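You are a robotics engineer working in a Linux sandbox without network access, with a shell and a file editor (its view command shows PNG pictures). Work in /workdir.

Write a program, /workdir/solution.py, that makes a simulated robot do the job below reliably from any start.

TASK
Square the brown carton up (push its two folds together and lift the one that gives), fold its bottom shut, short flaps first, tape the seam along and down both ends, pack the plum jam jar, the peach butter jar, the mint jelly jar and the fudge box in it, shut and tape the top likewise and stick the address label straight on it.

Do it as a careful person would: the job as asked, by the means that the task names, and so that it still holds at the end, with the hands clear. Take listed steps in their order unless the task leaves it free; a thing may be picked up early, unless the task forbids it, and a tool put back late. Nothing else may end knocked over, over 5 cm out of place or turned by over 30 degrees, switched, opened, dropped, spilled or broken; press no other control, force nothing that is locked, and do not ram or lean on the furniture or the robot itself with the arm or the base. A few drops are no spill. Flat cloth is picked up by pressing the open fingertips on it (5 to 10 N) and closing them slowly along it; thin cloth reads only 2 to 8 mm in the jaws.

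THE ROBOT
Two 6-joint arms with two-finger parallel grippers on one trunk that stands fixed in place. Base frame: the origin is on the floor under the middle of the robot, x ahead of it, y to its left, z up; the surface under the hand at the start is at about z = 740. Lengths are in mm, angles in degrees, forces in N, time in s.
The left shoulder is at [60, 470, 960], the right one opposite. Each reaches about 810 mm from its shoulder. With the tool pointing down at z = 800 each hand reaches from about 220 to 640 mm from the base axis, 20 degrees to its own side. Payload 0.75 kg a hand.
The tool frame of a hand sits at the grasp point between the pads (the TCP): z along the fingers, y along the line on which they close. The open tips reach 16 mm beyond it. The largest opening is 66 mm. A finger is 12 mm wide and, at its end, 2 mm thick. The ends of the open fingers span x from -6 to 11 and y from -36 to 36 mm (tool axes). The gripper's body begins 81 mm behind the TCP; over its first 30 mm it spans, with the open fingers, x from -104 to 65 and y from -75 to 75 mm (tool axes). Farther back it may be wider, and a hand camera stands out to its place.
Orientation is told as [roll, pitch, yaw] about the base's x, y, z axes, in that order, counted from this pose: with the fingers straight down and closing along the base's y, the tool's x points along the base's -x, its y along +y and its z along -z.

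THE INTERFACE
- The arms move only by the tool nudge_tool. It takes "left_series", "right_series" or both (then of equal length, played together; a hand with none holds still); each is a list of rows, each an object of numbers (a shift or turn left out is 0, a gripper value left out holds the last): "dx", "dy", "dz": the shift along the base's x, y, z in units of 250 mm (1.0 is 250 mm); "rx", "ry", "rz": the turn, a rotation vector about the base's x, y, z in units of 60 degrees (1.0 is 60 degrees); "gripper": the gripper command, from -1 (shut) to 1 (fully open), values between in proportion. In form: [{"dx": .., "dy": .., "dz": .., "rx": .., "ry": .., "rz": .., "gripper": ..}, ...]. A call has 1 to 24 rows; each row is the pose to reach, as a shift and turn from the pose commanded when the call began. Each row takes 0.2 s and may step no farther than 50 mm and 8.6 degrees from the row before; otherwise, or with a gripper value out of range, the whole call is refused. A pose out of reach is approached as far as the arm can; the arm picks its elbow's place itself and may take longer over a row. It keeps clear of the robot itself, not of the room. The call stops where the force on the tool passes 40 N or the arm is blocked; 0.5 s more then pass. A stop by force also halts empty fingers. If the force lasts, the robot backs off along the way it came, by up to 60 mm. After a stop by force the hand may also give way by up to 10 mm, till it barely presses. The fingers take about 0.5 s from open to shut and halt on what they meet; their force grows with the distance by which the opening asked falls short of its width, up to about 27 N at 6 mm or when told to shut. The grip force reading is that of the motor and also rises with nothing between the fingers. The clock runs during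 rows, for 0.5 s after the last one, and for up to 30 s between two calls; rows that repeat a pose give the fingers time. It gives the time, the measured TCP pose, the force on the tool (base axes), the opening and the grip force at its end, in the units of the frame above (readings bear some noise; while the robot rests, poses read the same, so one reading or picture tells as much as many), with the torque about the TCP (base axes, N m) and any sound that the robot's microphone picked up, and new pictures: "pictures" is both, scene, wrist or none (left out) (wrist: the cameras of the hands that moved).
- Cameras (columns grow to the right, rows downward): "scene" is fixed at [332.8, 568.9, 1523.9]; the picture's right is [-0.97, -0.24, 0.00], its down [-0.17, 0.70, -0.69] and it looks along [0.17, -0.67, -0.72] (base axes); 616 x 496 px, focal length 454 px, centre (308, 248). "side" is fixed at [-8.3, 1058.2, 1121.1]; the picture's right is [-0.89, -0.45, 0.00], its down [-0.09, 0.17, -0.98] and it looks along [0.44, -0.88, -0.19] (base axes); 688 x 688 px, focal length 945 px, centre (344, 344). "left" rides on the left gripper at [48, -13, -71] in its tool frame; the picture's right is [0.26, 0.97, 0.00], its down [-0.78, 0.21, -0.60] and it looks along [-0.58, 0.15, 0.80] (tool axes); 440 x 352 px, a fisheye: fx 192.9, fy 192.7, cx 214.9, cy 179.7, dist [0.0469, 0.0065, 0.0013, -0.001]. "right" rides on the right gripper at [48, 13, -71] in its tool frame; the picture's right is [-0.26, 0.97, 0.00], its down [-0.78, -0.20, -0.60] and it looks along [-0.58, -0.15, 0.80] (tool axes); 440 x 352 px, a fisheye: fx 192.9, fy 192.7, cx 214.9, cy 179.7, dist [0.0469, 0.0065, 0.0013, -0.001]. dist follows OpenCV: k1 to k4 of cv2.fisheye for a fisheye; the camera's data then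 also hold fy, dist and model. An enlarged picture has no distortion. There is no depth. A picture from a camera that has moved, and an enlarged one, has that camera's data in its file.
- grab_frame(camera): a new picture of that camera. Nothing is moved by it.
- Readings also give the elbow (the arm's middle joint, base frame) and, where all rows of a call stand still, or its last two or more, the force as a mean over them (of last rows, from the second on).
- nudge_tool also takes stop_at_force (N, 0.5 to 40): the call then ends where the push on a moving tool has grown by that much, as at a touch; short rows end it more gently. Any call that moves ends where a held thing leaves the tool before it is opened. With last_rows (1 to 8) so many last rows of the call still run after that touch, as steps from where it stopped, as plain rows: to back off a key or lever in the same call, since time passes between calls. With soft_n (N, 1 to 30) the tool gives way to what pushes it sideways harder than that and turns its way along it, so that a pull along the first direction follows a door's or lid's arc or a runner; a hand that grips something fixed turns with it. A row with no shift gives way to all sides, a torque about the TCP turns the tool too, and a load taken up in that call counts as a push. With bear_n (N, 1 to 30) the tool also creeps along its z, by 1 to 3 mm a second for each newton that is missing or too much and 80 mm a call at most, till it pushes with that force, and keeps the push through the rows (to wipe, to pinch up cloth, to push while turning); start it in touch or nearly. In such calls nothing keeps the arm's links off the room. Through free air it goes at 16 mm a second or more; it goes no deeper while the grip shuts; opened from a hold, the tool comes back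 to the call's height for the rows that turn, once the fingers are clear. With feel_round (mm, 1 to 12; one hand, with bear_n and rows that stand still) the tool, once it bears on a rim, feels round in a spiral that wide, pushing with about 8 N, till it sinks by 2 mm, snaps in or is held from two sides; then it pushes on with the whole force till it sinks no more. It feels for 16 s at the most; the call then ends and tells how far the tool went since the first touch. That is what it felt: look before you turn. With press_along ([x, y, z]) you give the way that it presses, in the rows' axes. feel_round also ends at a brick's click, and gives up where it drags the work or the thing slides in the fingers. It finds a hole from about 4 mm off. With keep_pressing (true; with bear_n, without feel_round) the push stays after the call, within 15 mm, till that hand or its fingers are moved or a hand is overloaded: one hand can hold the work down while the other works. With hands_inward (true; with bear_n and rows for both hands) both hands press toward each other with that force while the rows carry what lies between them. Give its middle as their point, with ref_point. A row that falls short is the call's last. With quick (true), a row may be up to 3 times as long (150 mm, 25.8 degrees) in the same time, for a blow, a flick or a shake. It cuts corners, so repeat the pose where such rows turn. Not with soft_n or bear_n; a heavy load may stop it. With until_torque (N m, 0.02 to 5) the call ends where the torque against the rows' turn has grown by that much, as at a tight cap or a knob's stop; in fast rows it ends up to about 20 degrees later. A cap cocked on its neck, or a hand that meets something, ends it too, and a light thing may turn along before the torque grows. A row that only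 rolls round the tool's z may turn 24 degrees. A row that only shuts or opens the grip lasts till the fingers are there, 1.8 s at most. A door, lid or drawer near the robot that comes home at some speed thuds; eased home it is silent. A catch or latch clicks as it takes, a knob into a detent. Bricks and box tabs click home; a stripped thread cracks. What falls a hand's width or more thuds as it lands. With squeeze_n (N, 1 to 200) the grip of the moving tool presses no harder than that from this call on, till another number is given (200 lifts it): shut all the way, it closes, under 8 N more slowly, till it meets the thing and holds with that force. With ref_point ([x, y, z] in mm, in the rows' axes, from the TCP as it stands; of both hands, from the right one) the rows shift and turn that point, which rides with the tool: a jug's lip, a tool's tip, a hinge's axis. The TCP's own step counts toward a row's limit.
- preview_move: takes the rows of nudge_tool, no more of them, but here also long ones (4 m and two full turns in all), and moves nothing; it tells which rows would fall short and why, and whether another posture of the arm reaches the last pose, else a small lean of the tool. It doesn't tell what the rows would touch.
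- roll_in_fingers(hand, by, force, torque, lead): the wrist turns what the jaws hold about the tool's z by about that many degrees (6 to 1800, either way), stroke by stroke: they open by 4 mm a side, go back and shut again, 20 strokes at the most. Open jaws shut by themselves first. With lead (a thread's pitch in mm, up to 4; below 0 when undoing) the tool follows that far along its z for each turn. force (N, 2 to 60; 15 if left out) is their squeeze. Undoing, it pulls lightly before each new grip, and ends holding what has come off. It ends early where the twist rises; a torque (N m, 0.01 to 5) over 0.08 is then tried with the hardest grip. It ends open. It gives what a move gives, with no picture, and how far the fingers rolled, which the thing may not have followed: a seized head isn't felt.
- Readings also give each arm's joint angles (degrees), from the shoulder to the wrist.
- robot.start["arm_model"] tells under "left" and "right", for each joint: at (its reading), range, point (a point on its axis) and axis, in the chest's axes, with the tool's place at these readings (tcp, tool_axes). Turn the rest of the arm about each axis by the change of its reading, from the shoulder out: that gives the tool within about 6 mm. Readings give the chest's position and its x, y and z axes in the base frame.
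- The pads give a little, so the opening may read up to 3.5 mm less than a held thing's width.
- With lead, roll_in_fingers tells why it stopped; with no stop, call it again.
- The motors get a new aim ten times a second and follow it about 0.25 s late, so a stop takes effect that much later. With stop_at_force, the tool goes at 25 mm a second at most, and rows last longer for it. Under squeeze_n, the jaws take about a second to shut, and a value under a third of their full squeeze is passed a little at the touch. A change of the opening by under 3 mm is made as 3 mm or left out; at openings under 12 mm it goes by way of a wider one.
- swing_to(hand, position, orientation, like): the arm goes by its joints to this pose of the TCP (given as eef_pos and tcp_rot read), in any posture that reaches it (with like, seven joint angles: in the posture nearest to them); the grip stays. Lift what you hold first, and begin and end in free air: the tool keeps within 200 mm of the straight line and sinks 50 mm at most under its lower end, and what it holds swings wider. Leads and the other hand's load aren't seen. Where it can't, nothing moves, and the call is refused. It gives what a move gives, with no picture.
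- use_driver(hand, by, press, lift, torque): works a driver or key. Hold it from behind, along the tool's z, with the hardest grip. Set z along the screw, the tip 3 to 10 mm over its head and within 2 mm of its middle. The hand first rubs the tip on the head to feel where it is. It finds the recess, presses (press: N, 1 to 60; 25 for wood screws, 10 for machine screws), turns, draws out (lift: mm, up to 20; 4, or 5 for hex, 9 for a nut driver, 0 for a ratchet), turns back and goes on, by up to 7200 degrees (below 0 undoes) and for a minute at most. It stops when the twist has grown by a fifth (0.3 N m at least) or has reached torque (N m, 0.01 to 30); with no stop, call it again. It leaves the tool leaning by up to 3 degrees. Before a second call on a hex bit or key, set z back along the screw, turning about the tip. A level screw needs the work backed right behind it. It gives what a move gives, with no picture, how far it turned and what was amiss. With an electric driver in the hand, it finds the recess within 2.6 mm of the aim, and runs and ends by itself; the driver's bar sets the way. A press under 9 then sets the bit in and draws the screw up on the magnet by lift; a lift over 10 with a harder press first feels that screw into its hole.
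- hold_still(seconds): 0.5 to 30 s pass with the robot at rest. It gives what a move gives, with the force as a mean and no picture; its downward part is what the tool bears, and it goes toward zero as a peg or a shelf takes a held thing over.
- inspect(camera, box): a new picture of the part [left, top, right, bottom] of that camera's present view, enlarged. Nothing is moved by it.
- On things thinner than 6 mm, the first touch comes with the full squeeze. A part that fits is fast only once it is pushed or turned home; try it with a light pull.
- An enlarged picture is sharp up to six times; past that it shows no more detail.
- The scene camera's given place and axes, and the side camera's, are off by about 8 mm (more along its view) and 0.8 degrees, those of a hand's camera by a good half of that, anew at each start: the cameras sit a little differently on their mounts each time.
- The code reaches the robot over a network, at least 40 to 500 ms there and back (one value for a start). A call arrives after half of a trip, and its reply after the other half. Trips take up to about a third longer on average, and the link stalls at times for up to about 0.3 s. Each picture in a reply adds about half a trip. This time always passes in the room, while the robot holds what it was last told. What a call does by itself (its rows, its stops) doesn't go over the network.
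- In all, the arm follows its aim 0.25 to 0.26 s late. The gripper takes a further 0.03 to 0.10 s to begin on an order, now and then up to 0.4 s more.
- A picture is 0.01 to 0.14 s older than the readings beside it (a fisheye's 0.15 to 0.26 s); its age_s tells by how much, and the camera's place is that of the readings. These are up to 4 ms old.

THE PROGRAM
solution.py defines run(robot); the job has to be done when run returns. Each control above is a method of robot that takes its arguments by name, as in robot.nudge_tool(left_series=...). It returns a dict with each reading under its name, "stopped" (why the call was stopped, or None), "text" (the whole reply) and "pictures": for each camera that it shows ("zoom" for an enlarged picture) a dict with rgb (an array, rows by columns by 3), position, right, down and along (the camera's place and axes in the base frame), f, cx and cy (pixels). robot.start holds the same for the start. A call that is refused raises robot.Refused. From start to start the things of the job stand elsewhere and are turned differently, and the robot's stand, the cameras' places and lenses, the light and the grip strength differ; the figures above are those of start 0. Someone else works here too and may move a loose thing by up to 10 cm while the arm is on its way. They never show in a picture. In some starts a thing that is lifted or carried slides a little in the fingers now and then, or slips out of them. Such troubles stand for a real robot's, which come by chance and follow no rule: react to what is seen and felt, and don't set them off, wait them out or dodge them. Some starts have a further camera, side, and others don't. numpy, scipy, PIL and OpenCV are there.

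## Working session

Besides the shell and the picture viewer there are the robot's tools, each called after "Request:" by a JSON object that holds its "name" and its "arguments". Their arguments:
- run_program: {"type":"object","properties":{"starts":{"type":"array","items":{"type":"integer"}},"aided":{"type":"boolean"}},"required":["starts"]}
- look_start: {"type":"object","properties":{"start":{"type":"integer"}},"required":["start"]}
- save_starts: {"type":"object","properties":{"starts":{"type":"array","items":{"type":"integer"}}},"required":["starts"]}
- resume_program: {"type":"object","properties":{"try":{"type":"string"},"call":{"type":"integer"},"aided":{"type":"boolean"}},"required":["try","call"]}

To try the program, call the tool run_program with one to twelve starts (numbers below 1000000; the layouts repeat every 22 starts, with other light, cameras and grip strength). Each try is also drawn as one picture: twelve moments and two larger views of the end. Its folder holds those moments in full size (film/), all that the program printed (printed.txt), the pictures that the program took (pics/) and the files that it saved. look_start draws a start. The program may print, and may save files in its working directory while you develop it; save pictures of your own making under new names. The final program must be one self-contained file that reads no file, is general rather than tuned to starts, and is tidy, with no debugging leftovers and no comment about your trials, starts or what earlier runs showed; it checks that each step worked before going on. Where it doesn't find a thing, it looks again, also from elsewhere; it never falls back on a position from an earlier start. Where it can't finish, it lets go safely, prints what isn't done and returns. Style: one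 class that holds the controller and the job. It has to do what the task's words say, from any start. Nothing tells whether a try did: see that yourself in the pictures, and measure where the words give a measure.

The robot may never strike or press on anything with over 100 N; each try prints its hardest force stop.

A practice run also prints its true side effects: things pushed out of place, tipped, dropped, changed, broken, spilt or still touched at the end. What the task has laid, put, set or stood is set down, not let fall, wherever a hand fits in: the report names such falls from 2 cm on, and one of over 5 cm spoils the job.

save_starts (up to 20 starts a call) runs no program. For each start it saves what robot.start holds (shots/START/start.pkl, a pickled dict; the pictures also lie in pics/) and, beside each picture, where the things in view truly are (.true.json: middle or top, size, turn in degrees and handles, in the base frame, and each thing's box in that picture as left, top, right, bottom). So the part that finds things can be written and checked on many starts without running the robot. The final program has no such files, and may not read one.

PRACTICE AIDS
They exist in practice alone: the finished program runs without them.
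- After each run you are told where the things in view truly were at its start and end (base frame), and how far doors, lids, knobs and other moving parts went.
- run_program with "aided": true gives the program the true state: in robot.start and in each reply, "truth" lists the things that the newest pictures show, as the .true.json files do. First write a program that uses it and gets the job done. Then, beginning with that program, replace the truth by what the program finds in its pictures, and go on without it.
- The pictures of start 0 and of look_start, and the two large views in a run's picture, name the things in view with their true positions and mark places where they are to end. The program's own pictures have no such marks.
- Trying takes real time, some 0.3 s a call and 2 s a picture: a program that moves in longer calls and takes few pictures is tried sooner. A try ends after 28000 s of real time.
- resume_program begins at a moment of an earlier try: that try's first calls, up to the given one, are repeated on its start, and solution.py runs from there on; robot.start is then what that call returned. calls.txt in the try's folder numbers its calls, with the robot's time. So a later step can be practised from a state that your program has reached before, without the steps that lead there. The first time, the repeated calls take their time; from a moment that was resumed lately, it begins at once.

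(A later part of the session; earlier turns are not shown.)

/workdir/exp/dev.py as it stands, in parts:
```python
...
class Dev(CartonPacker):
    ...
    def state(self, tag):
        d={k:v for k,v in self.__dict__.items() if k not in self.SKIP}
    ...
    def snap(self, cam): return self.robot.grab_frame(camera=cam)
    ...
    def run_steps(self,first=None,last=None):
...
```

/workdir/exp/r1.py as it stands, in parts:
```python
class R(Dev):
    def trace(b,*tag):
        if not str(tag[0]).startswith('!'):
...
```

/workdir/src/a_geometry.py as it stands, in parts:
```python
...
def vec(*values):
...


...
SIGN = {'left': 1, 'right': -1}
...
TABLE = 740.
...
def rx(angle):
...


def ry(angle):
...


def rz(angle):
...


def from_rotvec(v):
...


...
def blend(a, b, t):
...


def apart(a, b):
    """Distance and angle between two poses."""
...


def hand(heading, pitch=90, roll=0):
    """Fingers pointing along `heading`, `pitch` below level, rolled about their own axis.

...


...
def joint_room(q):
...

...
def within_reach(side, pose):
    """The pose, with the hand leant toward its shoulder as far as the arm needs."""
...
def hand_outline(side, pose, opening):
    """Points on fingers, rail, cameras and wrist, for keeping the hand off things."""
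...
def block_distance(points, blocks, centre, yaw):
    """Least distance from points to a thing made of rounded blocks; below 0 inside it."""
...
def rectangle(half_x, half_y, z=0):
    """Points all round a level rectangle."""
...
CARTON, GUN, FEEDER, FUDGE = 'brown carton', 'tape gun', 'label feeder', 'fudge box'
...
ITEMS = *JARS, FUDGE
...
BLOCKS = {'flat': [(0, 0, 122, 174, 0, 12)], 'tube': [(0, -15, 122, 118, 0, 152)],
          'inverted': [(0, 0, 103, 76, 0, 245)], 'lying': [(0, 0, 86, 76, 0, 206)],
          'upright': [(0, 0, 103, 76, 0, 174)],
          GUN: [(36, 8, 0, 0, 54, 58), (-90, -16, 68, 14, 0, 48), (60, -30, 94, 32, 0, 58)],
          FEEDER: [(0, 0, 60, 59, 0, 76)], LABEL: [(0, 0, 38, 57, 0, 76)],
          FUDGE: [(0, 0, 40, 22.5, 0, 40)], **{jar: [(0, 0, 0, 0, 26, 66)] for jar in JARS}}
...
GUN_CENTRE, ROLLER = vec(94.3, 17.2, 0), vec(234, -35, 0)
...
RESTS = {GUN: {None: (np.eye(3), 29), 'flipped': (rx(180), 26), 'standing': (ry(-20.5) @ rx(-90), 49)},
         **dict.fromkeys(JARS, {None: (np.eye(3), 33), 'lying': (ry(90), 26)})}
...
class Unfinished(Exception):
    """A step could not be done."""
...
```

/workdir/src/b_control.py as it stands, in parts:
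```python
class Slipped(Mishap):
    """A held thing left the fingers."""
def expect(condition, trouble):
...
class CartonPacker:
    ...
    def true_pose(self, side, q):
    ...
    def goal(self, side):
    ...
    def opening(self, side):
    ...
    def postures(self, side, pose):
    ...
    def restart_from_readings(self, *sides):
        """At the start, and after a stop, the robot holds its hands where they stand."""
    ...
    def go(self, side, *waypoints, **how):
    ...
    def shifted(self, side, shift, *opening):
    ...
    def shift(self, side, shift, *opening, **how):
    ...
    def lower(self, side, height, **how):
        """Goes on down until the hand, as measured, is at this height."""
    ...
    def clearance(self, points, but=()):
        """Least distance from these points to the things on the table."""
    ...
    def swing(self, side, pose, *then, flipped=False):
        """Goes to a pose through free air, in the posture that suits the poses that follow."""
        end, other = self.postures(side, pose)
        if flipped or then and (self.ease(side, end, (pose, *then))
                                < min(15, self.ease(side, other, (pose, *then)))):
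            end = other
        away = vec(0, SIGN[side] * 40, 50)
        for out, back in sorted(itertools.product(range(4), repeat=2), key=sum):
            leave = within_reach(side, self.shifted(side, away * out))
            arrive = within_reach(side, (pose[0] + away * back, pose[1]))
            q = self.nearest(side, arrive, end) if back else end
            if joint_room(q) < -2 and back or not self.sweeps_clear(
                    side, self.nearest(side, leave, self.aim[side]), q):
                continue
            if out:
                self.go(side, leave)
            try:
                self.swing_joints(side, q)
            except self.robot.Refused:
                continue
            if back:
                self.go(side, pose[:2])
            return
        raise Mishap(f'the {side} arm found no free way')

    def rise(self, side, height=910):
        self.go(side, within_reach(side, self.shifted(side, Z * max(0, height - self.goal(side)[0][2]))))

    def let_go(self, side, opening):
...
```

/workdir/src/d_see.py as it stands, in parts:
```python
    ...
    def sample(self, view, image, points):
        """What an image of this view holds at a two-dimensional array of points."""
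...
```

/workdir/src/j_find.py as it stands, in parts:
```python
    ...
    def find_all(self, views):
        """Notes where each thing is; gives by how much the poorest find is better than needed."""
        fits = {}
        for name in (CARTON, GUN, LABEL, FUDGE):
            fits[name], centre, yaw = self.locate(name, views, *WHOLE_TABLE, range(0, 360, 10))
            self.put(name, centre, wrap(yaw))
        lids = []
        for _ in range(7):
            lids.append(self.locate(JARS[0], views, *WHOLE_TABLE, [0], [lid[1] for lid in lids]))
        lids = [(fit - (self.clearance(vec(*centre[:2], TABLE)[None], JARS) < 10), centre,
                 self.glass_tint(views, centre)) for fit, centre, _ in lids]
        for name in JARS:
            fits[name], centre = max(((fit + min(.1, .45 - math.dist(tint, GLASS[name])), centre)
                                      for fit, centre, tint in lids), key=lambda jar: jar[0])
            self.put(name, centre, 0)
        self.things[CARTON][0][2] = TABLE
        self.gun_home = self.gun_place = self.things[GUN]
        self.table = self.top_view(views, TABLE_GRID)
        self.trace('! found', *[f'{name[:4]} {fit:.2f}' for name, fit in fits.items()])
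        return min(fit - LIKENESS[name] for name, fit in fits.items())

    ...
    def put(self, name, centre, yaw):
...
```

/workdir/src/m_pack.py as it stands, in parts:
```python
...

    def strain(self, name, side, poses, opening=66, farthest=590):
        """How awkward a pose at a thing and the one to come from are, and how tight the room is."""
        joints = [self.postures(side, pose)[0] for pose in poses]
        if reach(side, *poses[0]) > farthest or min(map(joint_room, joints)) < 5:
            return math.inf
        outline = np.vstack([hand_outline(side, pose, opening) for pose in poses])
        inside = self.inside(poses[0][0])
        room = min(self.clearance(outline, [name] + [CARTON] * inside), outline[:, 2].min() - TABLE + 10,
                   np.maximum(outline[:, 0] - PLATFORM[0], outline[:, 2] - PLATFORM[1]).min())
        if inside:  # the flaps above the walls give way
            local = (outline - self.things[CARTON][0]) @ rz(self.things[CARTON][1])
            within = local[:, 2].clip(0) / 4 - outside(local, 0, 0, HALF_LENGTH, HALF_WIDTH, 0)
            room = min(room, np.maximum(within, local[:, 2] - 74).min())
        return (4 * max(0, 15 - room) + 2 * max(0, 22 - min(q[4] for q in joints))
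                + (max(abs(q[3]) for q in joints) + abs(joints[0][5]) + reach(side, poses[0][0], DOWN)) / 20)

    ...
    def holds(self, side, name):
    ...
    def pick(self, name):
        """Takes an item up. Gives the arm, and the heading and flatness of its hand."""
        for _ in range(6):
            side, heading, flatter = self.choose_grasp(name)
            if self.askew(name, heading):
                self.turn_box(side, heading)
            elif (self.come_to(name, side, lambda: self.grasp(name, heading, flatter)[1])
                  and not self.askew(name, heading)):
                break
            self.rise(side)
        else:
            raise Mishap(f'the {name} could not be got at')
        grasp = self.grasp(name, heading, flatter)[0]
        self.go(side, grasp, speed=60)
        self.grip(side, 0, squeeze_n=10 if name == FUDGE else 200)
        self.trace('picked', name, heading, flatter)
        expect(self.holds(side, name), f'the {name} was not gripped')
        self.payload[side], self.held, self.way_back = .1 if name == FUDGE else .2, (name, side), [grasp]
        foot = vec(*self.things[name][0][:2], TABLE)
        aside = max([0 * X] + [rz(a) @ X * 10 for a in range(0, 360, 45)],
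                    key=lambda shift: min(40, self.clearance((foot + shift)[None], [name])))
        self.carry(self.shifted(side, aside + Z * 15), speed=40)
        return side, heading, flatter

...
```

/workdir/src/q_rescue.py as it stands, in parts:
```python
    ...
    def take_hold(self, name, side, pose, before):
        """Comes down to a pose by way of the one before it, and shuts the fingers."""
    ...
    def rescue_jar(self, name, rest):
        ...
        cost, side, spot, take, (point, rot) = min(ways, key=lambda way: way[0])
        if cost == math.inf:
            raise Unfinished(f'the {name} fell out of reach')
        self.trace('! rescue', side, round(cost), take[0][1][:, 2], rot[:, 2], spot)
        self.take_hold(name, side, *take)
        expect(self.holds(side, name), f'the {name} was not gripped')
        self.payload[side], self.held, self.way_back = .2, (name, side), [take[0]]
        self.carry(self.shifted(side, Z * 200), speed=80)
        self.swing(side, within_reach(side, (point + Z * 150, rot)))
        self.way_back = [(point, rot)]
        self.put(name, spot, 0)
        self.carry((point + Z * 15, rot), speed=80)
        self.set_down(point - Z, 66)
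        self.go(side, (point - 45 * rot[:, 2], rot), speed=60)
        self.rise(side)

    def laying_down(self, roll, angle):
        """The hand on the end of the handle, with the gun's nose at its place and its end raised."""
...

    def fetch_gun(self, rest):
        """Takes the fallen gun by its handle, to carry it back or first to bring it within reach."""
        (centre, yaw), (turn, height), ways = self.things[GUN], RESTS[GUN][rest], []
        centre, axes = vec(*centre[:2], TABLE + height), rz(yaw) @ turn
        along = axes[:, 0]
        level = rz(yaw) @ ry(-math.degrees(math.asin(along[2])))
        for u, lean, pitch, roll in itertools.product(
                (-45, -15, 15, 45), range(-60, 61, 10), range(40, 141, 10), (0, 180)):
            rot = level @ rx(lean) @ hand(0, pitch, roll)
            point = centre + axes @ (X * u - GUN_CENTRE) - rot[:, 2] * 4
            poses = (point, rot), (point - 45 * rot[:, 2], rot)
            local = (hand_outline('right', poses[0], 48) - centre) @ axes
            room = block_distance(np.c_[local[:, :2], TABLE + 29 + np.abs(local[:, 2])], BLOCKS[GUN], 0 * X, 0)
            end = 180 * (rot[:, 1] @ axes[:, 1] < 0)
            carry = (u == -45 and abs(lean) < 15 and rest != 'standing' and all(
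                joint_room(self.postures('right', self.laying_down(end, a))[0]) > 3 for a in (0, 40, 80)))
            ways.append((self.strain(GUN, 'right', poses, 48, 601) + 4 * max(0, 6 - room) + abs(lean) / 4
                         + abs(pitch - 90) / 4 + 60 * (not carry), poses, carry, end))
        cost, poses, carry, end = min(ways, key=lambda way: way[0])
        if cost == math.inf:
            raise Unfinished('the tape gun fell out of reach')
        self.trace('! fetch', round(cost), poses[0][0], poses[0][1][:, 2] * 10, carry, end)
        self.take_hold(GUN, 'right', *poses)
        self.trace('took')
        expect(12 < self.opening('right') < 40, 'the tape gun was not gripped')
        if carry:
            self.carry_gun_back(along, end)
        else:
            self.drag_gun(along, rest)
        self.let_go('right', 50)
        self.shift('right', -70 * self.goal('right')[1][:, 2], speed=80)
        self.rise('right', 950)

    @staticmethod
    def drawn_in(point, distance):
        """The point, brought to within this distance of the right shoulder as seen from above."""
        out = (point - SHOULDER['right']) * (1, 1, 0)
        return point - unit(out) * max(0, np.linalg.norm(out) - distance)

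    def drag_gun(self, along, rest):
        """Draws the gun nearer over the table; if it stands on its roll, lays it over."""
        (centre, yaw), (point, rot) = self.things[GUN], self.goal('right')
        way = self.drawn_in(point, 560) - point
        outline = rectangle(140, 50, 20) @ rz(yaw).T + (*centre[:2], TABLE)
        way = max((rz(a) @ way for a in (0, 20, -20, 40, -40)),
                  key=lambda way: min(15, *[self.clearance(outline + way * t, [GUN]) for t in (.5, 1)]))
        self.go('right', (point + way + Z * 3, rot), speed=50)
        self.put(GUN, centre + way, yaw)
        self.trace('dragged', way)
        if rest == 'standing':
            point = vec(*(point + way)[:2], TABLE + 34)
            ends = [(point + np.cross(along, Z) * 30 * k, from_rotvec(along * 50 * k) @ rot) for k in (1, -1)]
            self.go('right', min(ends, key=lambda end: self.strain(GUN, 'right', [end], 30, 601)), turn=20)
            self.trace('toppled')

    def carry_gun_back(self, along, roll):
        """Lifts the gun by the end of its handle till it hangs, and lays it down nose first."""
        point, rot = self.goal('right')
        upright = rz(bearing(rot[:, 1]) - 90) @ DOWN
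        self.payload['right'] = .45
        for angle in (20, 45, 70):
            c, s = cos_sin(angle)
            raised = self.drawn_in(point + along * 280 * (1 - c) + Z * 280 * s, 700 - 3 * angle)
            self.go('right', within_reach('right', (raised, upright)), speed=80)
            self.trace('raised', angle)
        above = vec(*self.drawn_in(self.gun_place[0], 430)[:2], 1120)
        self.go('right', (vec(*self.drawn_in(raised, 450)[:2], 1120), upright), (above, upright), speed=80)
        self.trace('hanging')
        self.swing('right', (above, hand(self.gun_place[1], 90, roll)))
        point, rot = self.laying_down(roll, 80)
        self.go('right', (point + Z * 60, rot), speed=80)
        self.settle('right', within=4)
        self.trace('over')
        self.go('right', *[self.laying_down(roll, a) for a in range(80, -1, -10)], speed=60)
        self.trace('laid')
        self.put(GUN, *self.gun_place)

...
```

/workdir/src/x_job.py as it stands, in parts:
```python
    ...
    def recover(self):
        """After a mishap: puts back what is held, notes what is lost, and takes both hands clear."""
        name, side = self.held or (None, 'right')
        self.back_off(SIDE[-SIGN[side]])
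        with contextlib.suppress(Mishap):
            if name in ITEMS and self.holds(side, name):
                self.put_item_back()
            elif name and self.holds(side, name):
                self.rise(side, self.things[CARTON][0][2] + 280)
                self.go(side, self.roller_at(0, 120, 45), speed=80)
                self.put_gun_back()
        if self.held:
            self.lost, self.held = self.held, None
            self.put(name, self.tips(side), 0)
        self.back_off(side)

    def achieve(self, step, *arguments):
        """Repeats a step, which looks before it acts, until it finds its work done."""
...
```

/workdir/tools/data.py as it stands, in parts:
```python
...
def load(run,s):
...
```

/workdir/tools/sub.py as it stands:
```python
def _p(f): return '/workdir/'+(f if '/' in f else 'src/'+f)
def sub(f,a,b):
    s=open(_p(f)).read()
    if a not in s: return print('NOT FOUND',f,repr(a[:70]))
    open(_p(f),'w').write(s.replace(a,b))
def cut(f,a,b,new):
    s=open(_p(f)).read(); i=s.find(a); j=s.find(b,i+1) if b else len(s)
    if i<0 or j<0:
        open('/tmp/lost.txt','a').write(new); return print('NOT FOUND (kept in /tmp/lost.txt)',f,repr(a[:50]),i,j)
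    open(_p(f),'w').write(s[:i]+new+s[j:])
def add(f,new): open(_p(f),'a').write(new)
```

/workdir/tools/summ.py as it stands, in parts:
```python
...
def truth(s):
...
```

View /workdir/view/a.jpg

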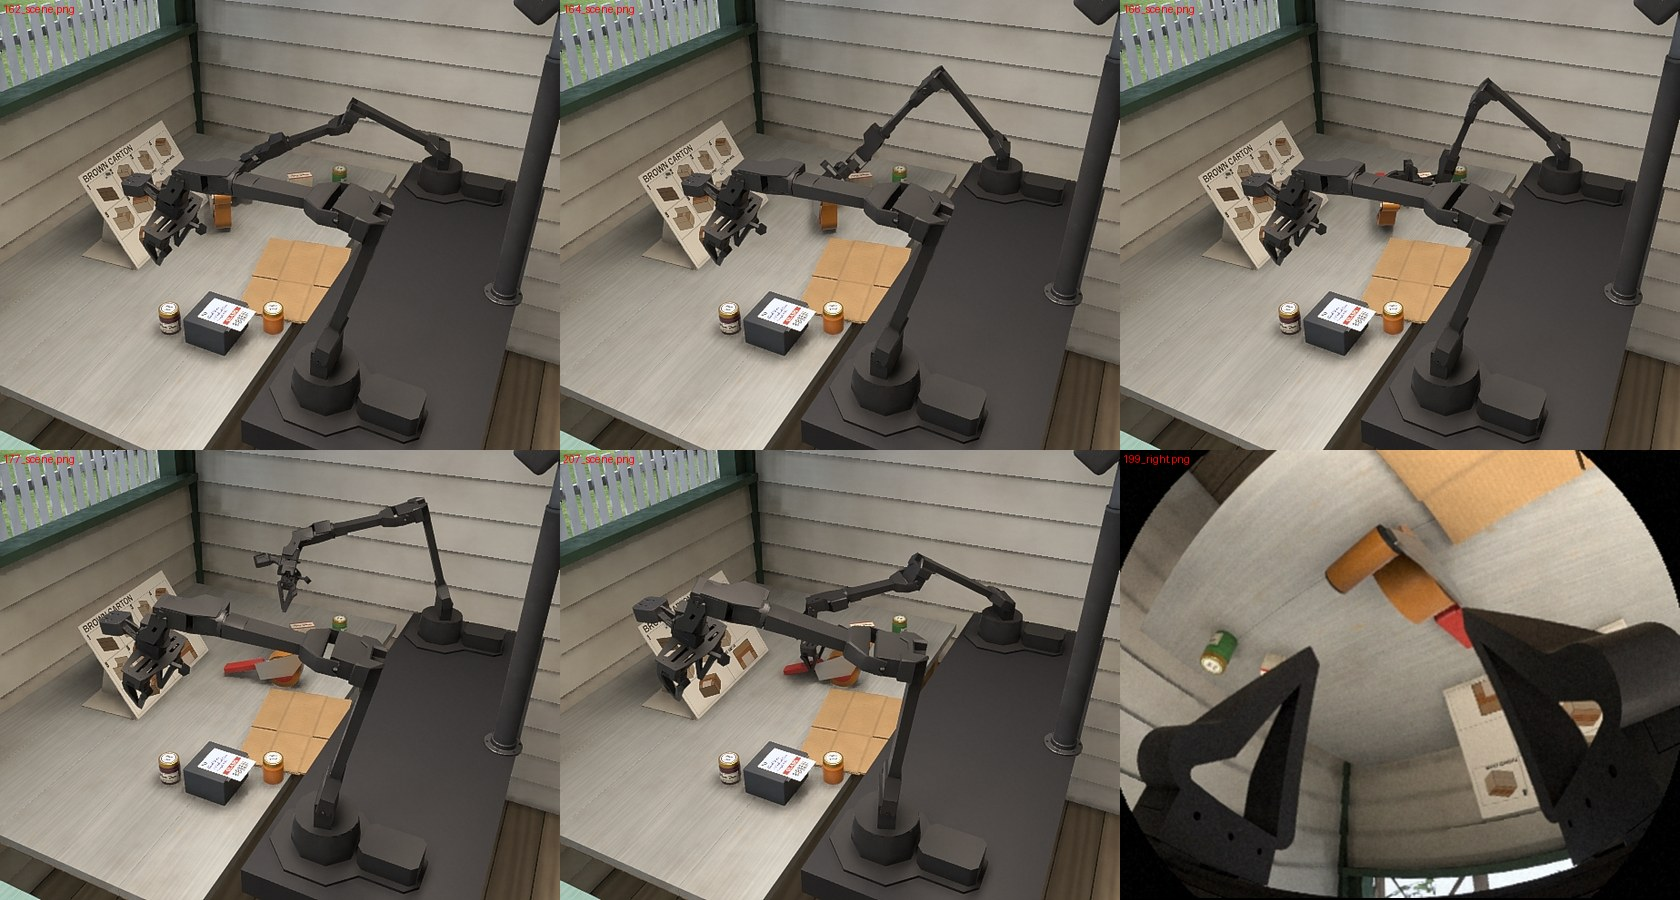

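```bash
cd /workdir && python3 -c "
import pickle; d=pickle.load(open('shots/0/start.pkl','rb')); m=d['arm_model']['right']
print([j['range'] for j in (m['joints'] if 'joints' in m else m)] )" 2>&1 | tail -1
cat > /tmp/ed.py <<'E'
exec(open('/workdir/tools/sub.py').read())
sub('b_control.py',"        away = vec(0, SIGN[side] * 40, 50)\n","        start, away = self.goal(side), vec(0, SIGN[side] * 40, 50)\n")
sub('b_control.py',"leave = within_reach(side, self.shifted(side, away * out))","leave = within_reach(side, (start[0] + away * out, start[1]))")
sub('b_control.py',"            if out:\n                self.go(side, leave)","            if apart(leave, self.goal(side))[0] > 1:\n                self.go(side, leave)")
sub('b_control.py',"    def rise(",'''    def turn_to(self, side, pose):
        """Takes what is held, well above the table, steadily to a pose joint by joint."""
        start, end = self.aim[side], self.postures(side, pose)[0]
        self.go(side, *[self.true_pose(side, start + (end - start) * t) for t in np.linspace(0, 1, 16)[1:]])

    def rise(''')
sub('q_rescue.py',"""        self.swing(side, within_reach(side, (point + Z * 150, rot)))
        self.way_back = [(point, rot)]
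""","""        self.turn_to(side, within_reach(side, (point + Z * 200, rot)))
        self.way_back = [(point, rot)]
""")
sub('q_rescue.py',"self.swing('right', (above, hand(","self.turn_to('right', (above, hand(")
sub('m_pack.py',"opening=66, farthest=590):","opening=66, spare=5):")
sub('m_pack.py',"> farthest or min(map(joint_room, joints)) < 5:","> 600 - 2 * spare or min(map(joint_room, joints)) < spare:")
cut('q_rescue.py',"    def fetch_gun(","    @staticmethod",'''    def fetch_gun(self, rest):
        """Takes the fallen gun by its handle and draws it nearer, lays it over or carries it back."""
        (centre, yaw), (turn, height), ways = self.things[GUN], RESTS[GUN][rest], []
        centre, axes = vec(*centre[:2], TABLE + height), rz(yaw) @ turn
        along = axes[:, 0]
        level = rz(yaw) @ ry(-math.degrees(math.asin(along[2])))
        for u, lean, pitch, roll in itertools.product(
                (-45, -15, 12 if rest else 45), range(-60, 61, 10), range(40, 141, 10), (0, 180)):
            rot = level @ rx(lean) @ hand(0, pitch, roll)
            point = centre + axes @ (X * u - GUN_CENTRE) - rot[:, 2] * (4 + abs(lean) / 15)
            poses = (point, rot), (point - 45 * rot[:, 2], rot)
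            local = (hand_outline('right', poses[0], 48) - centre) @ axes
            room = block_distance(np.c_[local[:, :2], TABLE + 29 + abs(local[:, 2])], BLOCKS[GUN], 0 * X, 0)
            cost = (self.strain(GUN, 'right', poses, 48, 0) + 4 * max(0, 6 - room)
                    + (abs(lean) + abs(pitch - 90)) / 4)
            ways.append((cost + 100, poses, self.drag_gun))
            if rest == 'standing':
                for k in (1, -1):
                    end = (vec(*point[:2], TABLE + 34) + np.cross(along, Z) * 30 * k,
                           from_rotvec(along * 50 * k) @ rot)
                    ways.append((cost + self.strain(GUN, 'right', [end], 30), poses, self.go, 'right', end))
            elif u == -45 and abs(lean) < 15:
                end = 180 * (rot[:, 1] @ axes[:, 1] < 0)
                if all(joint_room(self.postures('right', self.laying_down(end, a))[0]) > 3 for a in (0, 80)):
                    ways.append((cost, poses, self.carry_gun_back, along, end))
        cost, poses, action, *arguments = min(ways, key=lambda way: way[0])
        if cost == math.inf:
            raise Unfinished('the tape gun fell out of reach')
        self.trace('! fetch', round(cost), poses[0][0], poses[0][1][:, 2] * 10, action.__name__)
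        self.take_hold(GUN, 'right', *poses)
        self.trace('took')
        expect(12 < self.opening('right') < 40, 'the tape gun was not gripped')
        action(*arguments)
        self.trace('done')
        self.let_go('right', 56)
        self.shift('right', -70 * self.goal('right')[1][:, 2], speed=80)
        self.rise('right', 950)

''')
cut('q_rescue.py',"    def drag_gun(","    def carry_gun_back",'''    def drag_gun(self):
        """Draws the gun nearer over the table, past the other things."""
        (centre, yaw), point = self.things[GUN], self.goal('right')[0]
        way = self.drawn_in(point, 540) - point
        outline = rectangle(140, 50, 20) @ rz(yaw).T + (*centre[:2], TABLE)
        way = max((rz(a) @ way for a in (0, 20, -20, 40, -40)),
                  key=lambda way: min(15, *[self.clearance(outline + way * t, [GUN]) for t in (.5, 1)]))
        self.shift('right', way + Z * 3, speed=50)
        self.put(GUN, centre + way, yaw)

''')
sub('q_rescue.py',"        self.trace('laid')\n","")
sub('q_rescue.py',"for _ in range(6):","for _ in range(7):")
sub('x_job.py',"""            self.lost, self.held = self.held, None
""","""            self.lost, self.held = self.held, None
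            if self.holds(side, name):
                with contextlib.suppress(Mishap):
                    self.lower(side, TABLE + 25, options={'stop_at_force': 15})
""")
E
python3 /tmp/ed.py
cat > exp/chaos.py <<'E'
import random
class Chaos(Dev):
    """lets go at random moments of carrying"""
    def __init__(b,robot):
        super().__init__(robot); b.rnd=random.Random(int(sum(robot.start['left_eef_pos'])*10)+SEED)
        jars=b.rnd.sample(list(ITEMS),2)
        b.armed={GUN:b.rnd.uniform(0,1),**{j:b.rnd.uniform(0,1) for j in jars}}; b.gone=0.; b.gunstep=b.rnd.choice(('bottom','bottom','top'))
    def move(b,speed=150.,turn=35.,hold=0,options=None,**paths):
        name,side=b.held or (None,None)
        if name in b.armed and side in paths and not b.lost and (name!=GUN or b.step==b.gunstep) and b.step!='lane':
            total=(1000 if name==GUN else 800)*b.armed[name]+30; at=b.goal(side)
            for i,w in enumerate(paths[side]):
                d=apart(at,w)[0]
                if b.gone+d>total:
                    p=blend(at,w,(total-b.gone)/d); q=blend(at,w,min(1,(total-b.gone+speed*.25)/d)); del b.armed[name]; b.gone=0
                    log('CHAOS',name,p[0].round(),[f.name for f in traceback.extract_stack()][-5:-1])
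                    with contextlib.suppress(Mishap): Dev.move(b,speed,turn,2,None,**{side:list(paths[side][:i])+[p,q+(min(66,b.opening(side)+16),)]})
                    b.restart_from_readings(*SIGN); raise Slipped('the held thing left the tool')
                b.gone+=d; at=w
        elif not b.held: b.gone=0
        Dev.move(b,speed,turn,hold,options,**paths)
    def search(b,name,*a):
        try: return super().search(name,*a)
        finally:
            t=b.truth.get(TN.get(name,name))
            if b.lost and t: log('   true',b.own(t['centre']).round(),t['yaw'],t['tilt'])
    def retrieve(b):
        b.state('lost'+b.lost[0][:4]); b.snap('scene'); super().retrieve(); log('RETRIEVED')
SEED=0
def run(robot): Chaos(robot).run_steps()
E
./rs 111:gun 113:gun 117:gun 112:peac 114:peac 118:peac 119:plum
```

```text
TypeError: string indices must be integers, not 'str'
111:gun 118; 113:gun 116; 117:gun 116; 112:peac 178; 114:peac 190; 118:peac 177; 119:plum 147; 
```

```bash
cd /workdir && ls && wc -l src/*.py && cat rs mk
```

```text
data
exp
final
lg
lib.py
mk
old
pics
pv
rs
runs
shots
solution.py
src
st
start0
tools
view
   303 src/a_geometry.py
   269 src/b_control.py
    87 src/c_calibrate.py
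    94 src/d_see.py
   184 src/e_fit.py
   155 src/j_find.py
   249 src/k_open.py
   221 src/m_pack.py
   167 src/n_shut.py
   172 src/o_tape.py
    72 src/p_label.py
   153 src/q_rescue.py
    60 src/x_job.py
  2186 total
#!/usr/bin/env python3
# ./rs START:TAG ... : one rescue test for several resume points of run 90 (chosen by the robot's time)
import json,pickle,base64,zlib,sys,glob
S={}
for a in sys.argv[1:]:
    s,tag=a.split(':'); d='/workdir/runs/090_start'+s; al=list(map(json.loads,open(d+'/state.txt')))
    c=pickle.loads(zlib.decompress(base64.b64decode([x for x in al if x[0]=='survey'][-1][2])))['things']['tape gun'][0]
    _,t,st=[x for x in al if x[0]==tag][-1]
    n=[l.split()[0] for l in open(d+'/calls.txt') if l.split()[0].isdigit() and float(l.split()[1])<=t+.051][-1]
    print(a,n,end='; '); S[t]=st,(float(c[0]),float(c[1])),tag
src=''.join(open(f).read() for f in sorted(glob.glob('/workdir/src/[a-y]_*.py')))
open('/workdir/solution.py','w').write(src+'\nST=None\nSTS=%r\n'%S+open('/workdir/exp/dev.py').read()+open('/workdir/exp/r1.py').read())
#!/bin/bash
# usage: ./mk CLASS [first [last [run start tag]]]   builds a dev solution.py; prints the call number to resume from
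cd /workdir; cat src/[a-y]_*.py > solution.py
python3 - "$@" >> solution.py <<'P'
import json,sys,glob
a=sys.argv[1:]+['']*6; st=None
if a[3]:
    d='/workdir/runs/%03d_start%s'%(int(a[3]),a[4])
    tag,t,st=[x for x in map(json.loads,open(d+'/state.txt')) if str(x[0])==a[5]][-1]
    n=[l.split()[0] for l in open(d+'/calls.txt') if l.split()[0].isdigit() and float(l.split()[1])<=t+.051][-1]
    print('resume',d,n,file=sys.stderr)
print('\nST=',repr(st)); print(open('/workdir/exp/dev.py').read())
print(open(a[0]).read() if a[0].endswith('.py') else 'def run(robot): %s(robot).run_steps(%r,%r)'%tuple(a[:3]))
P
python3 -c "import ast;ast.parse(open('/workdir/solution.py').read())"
```

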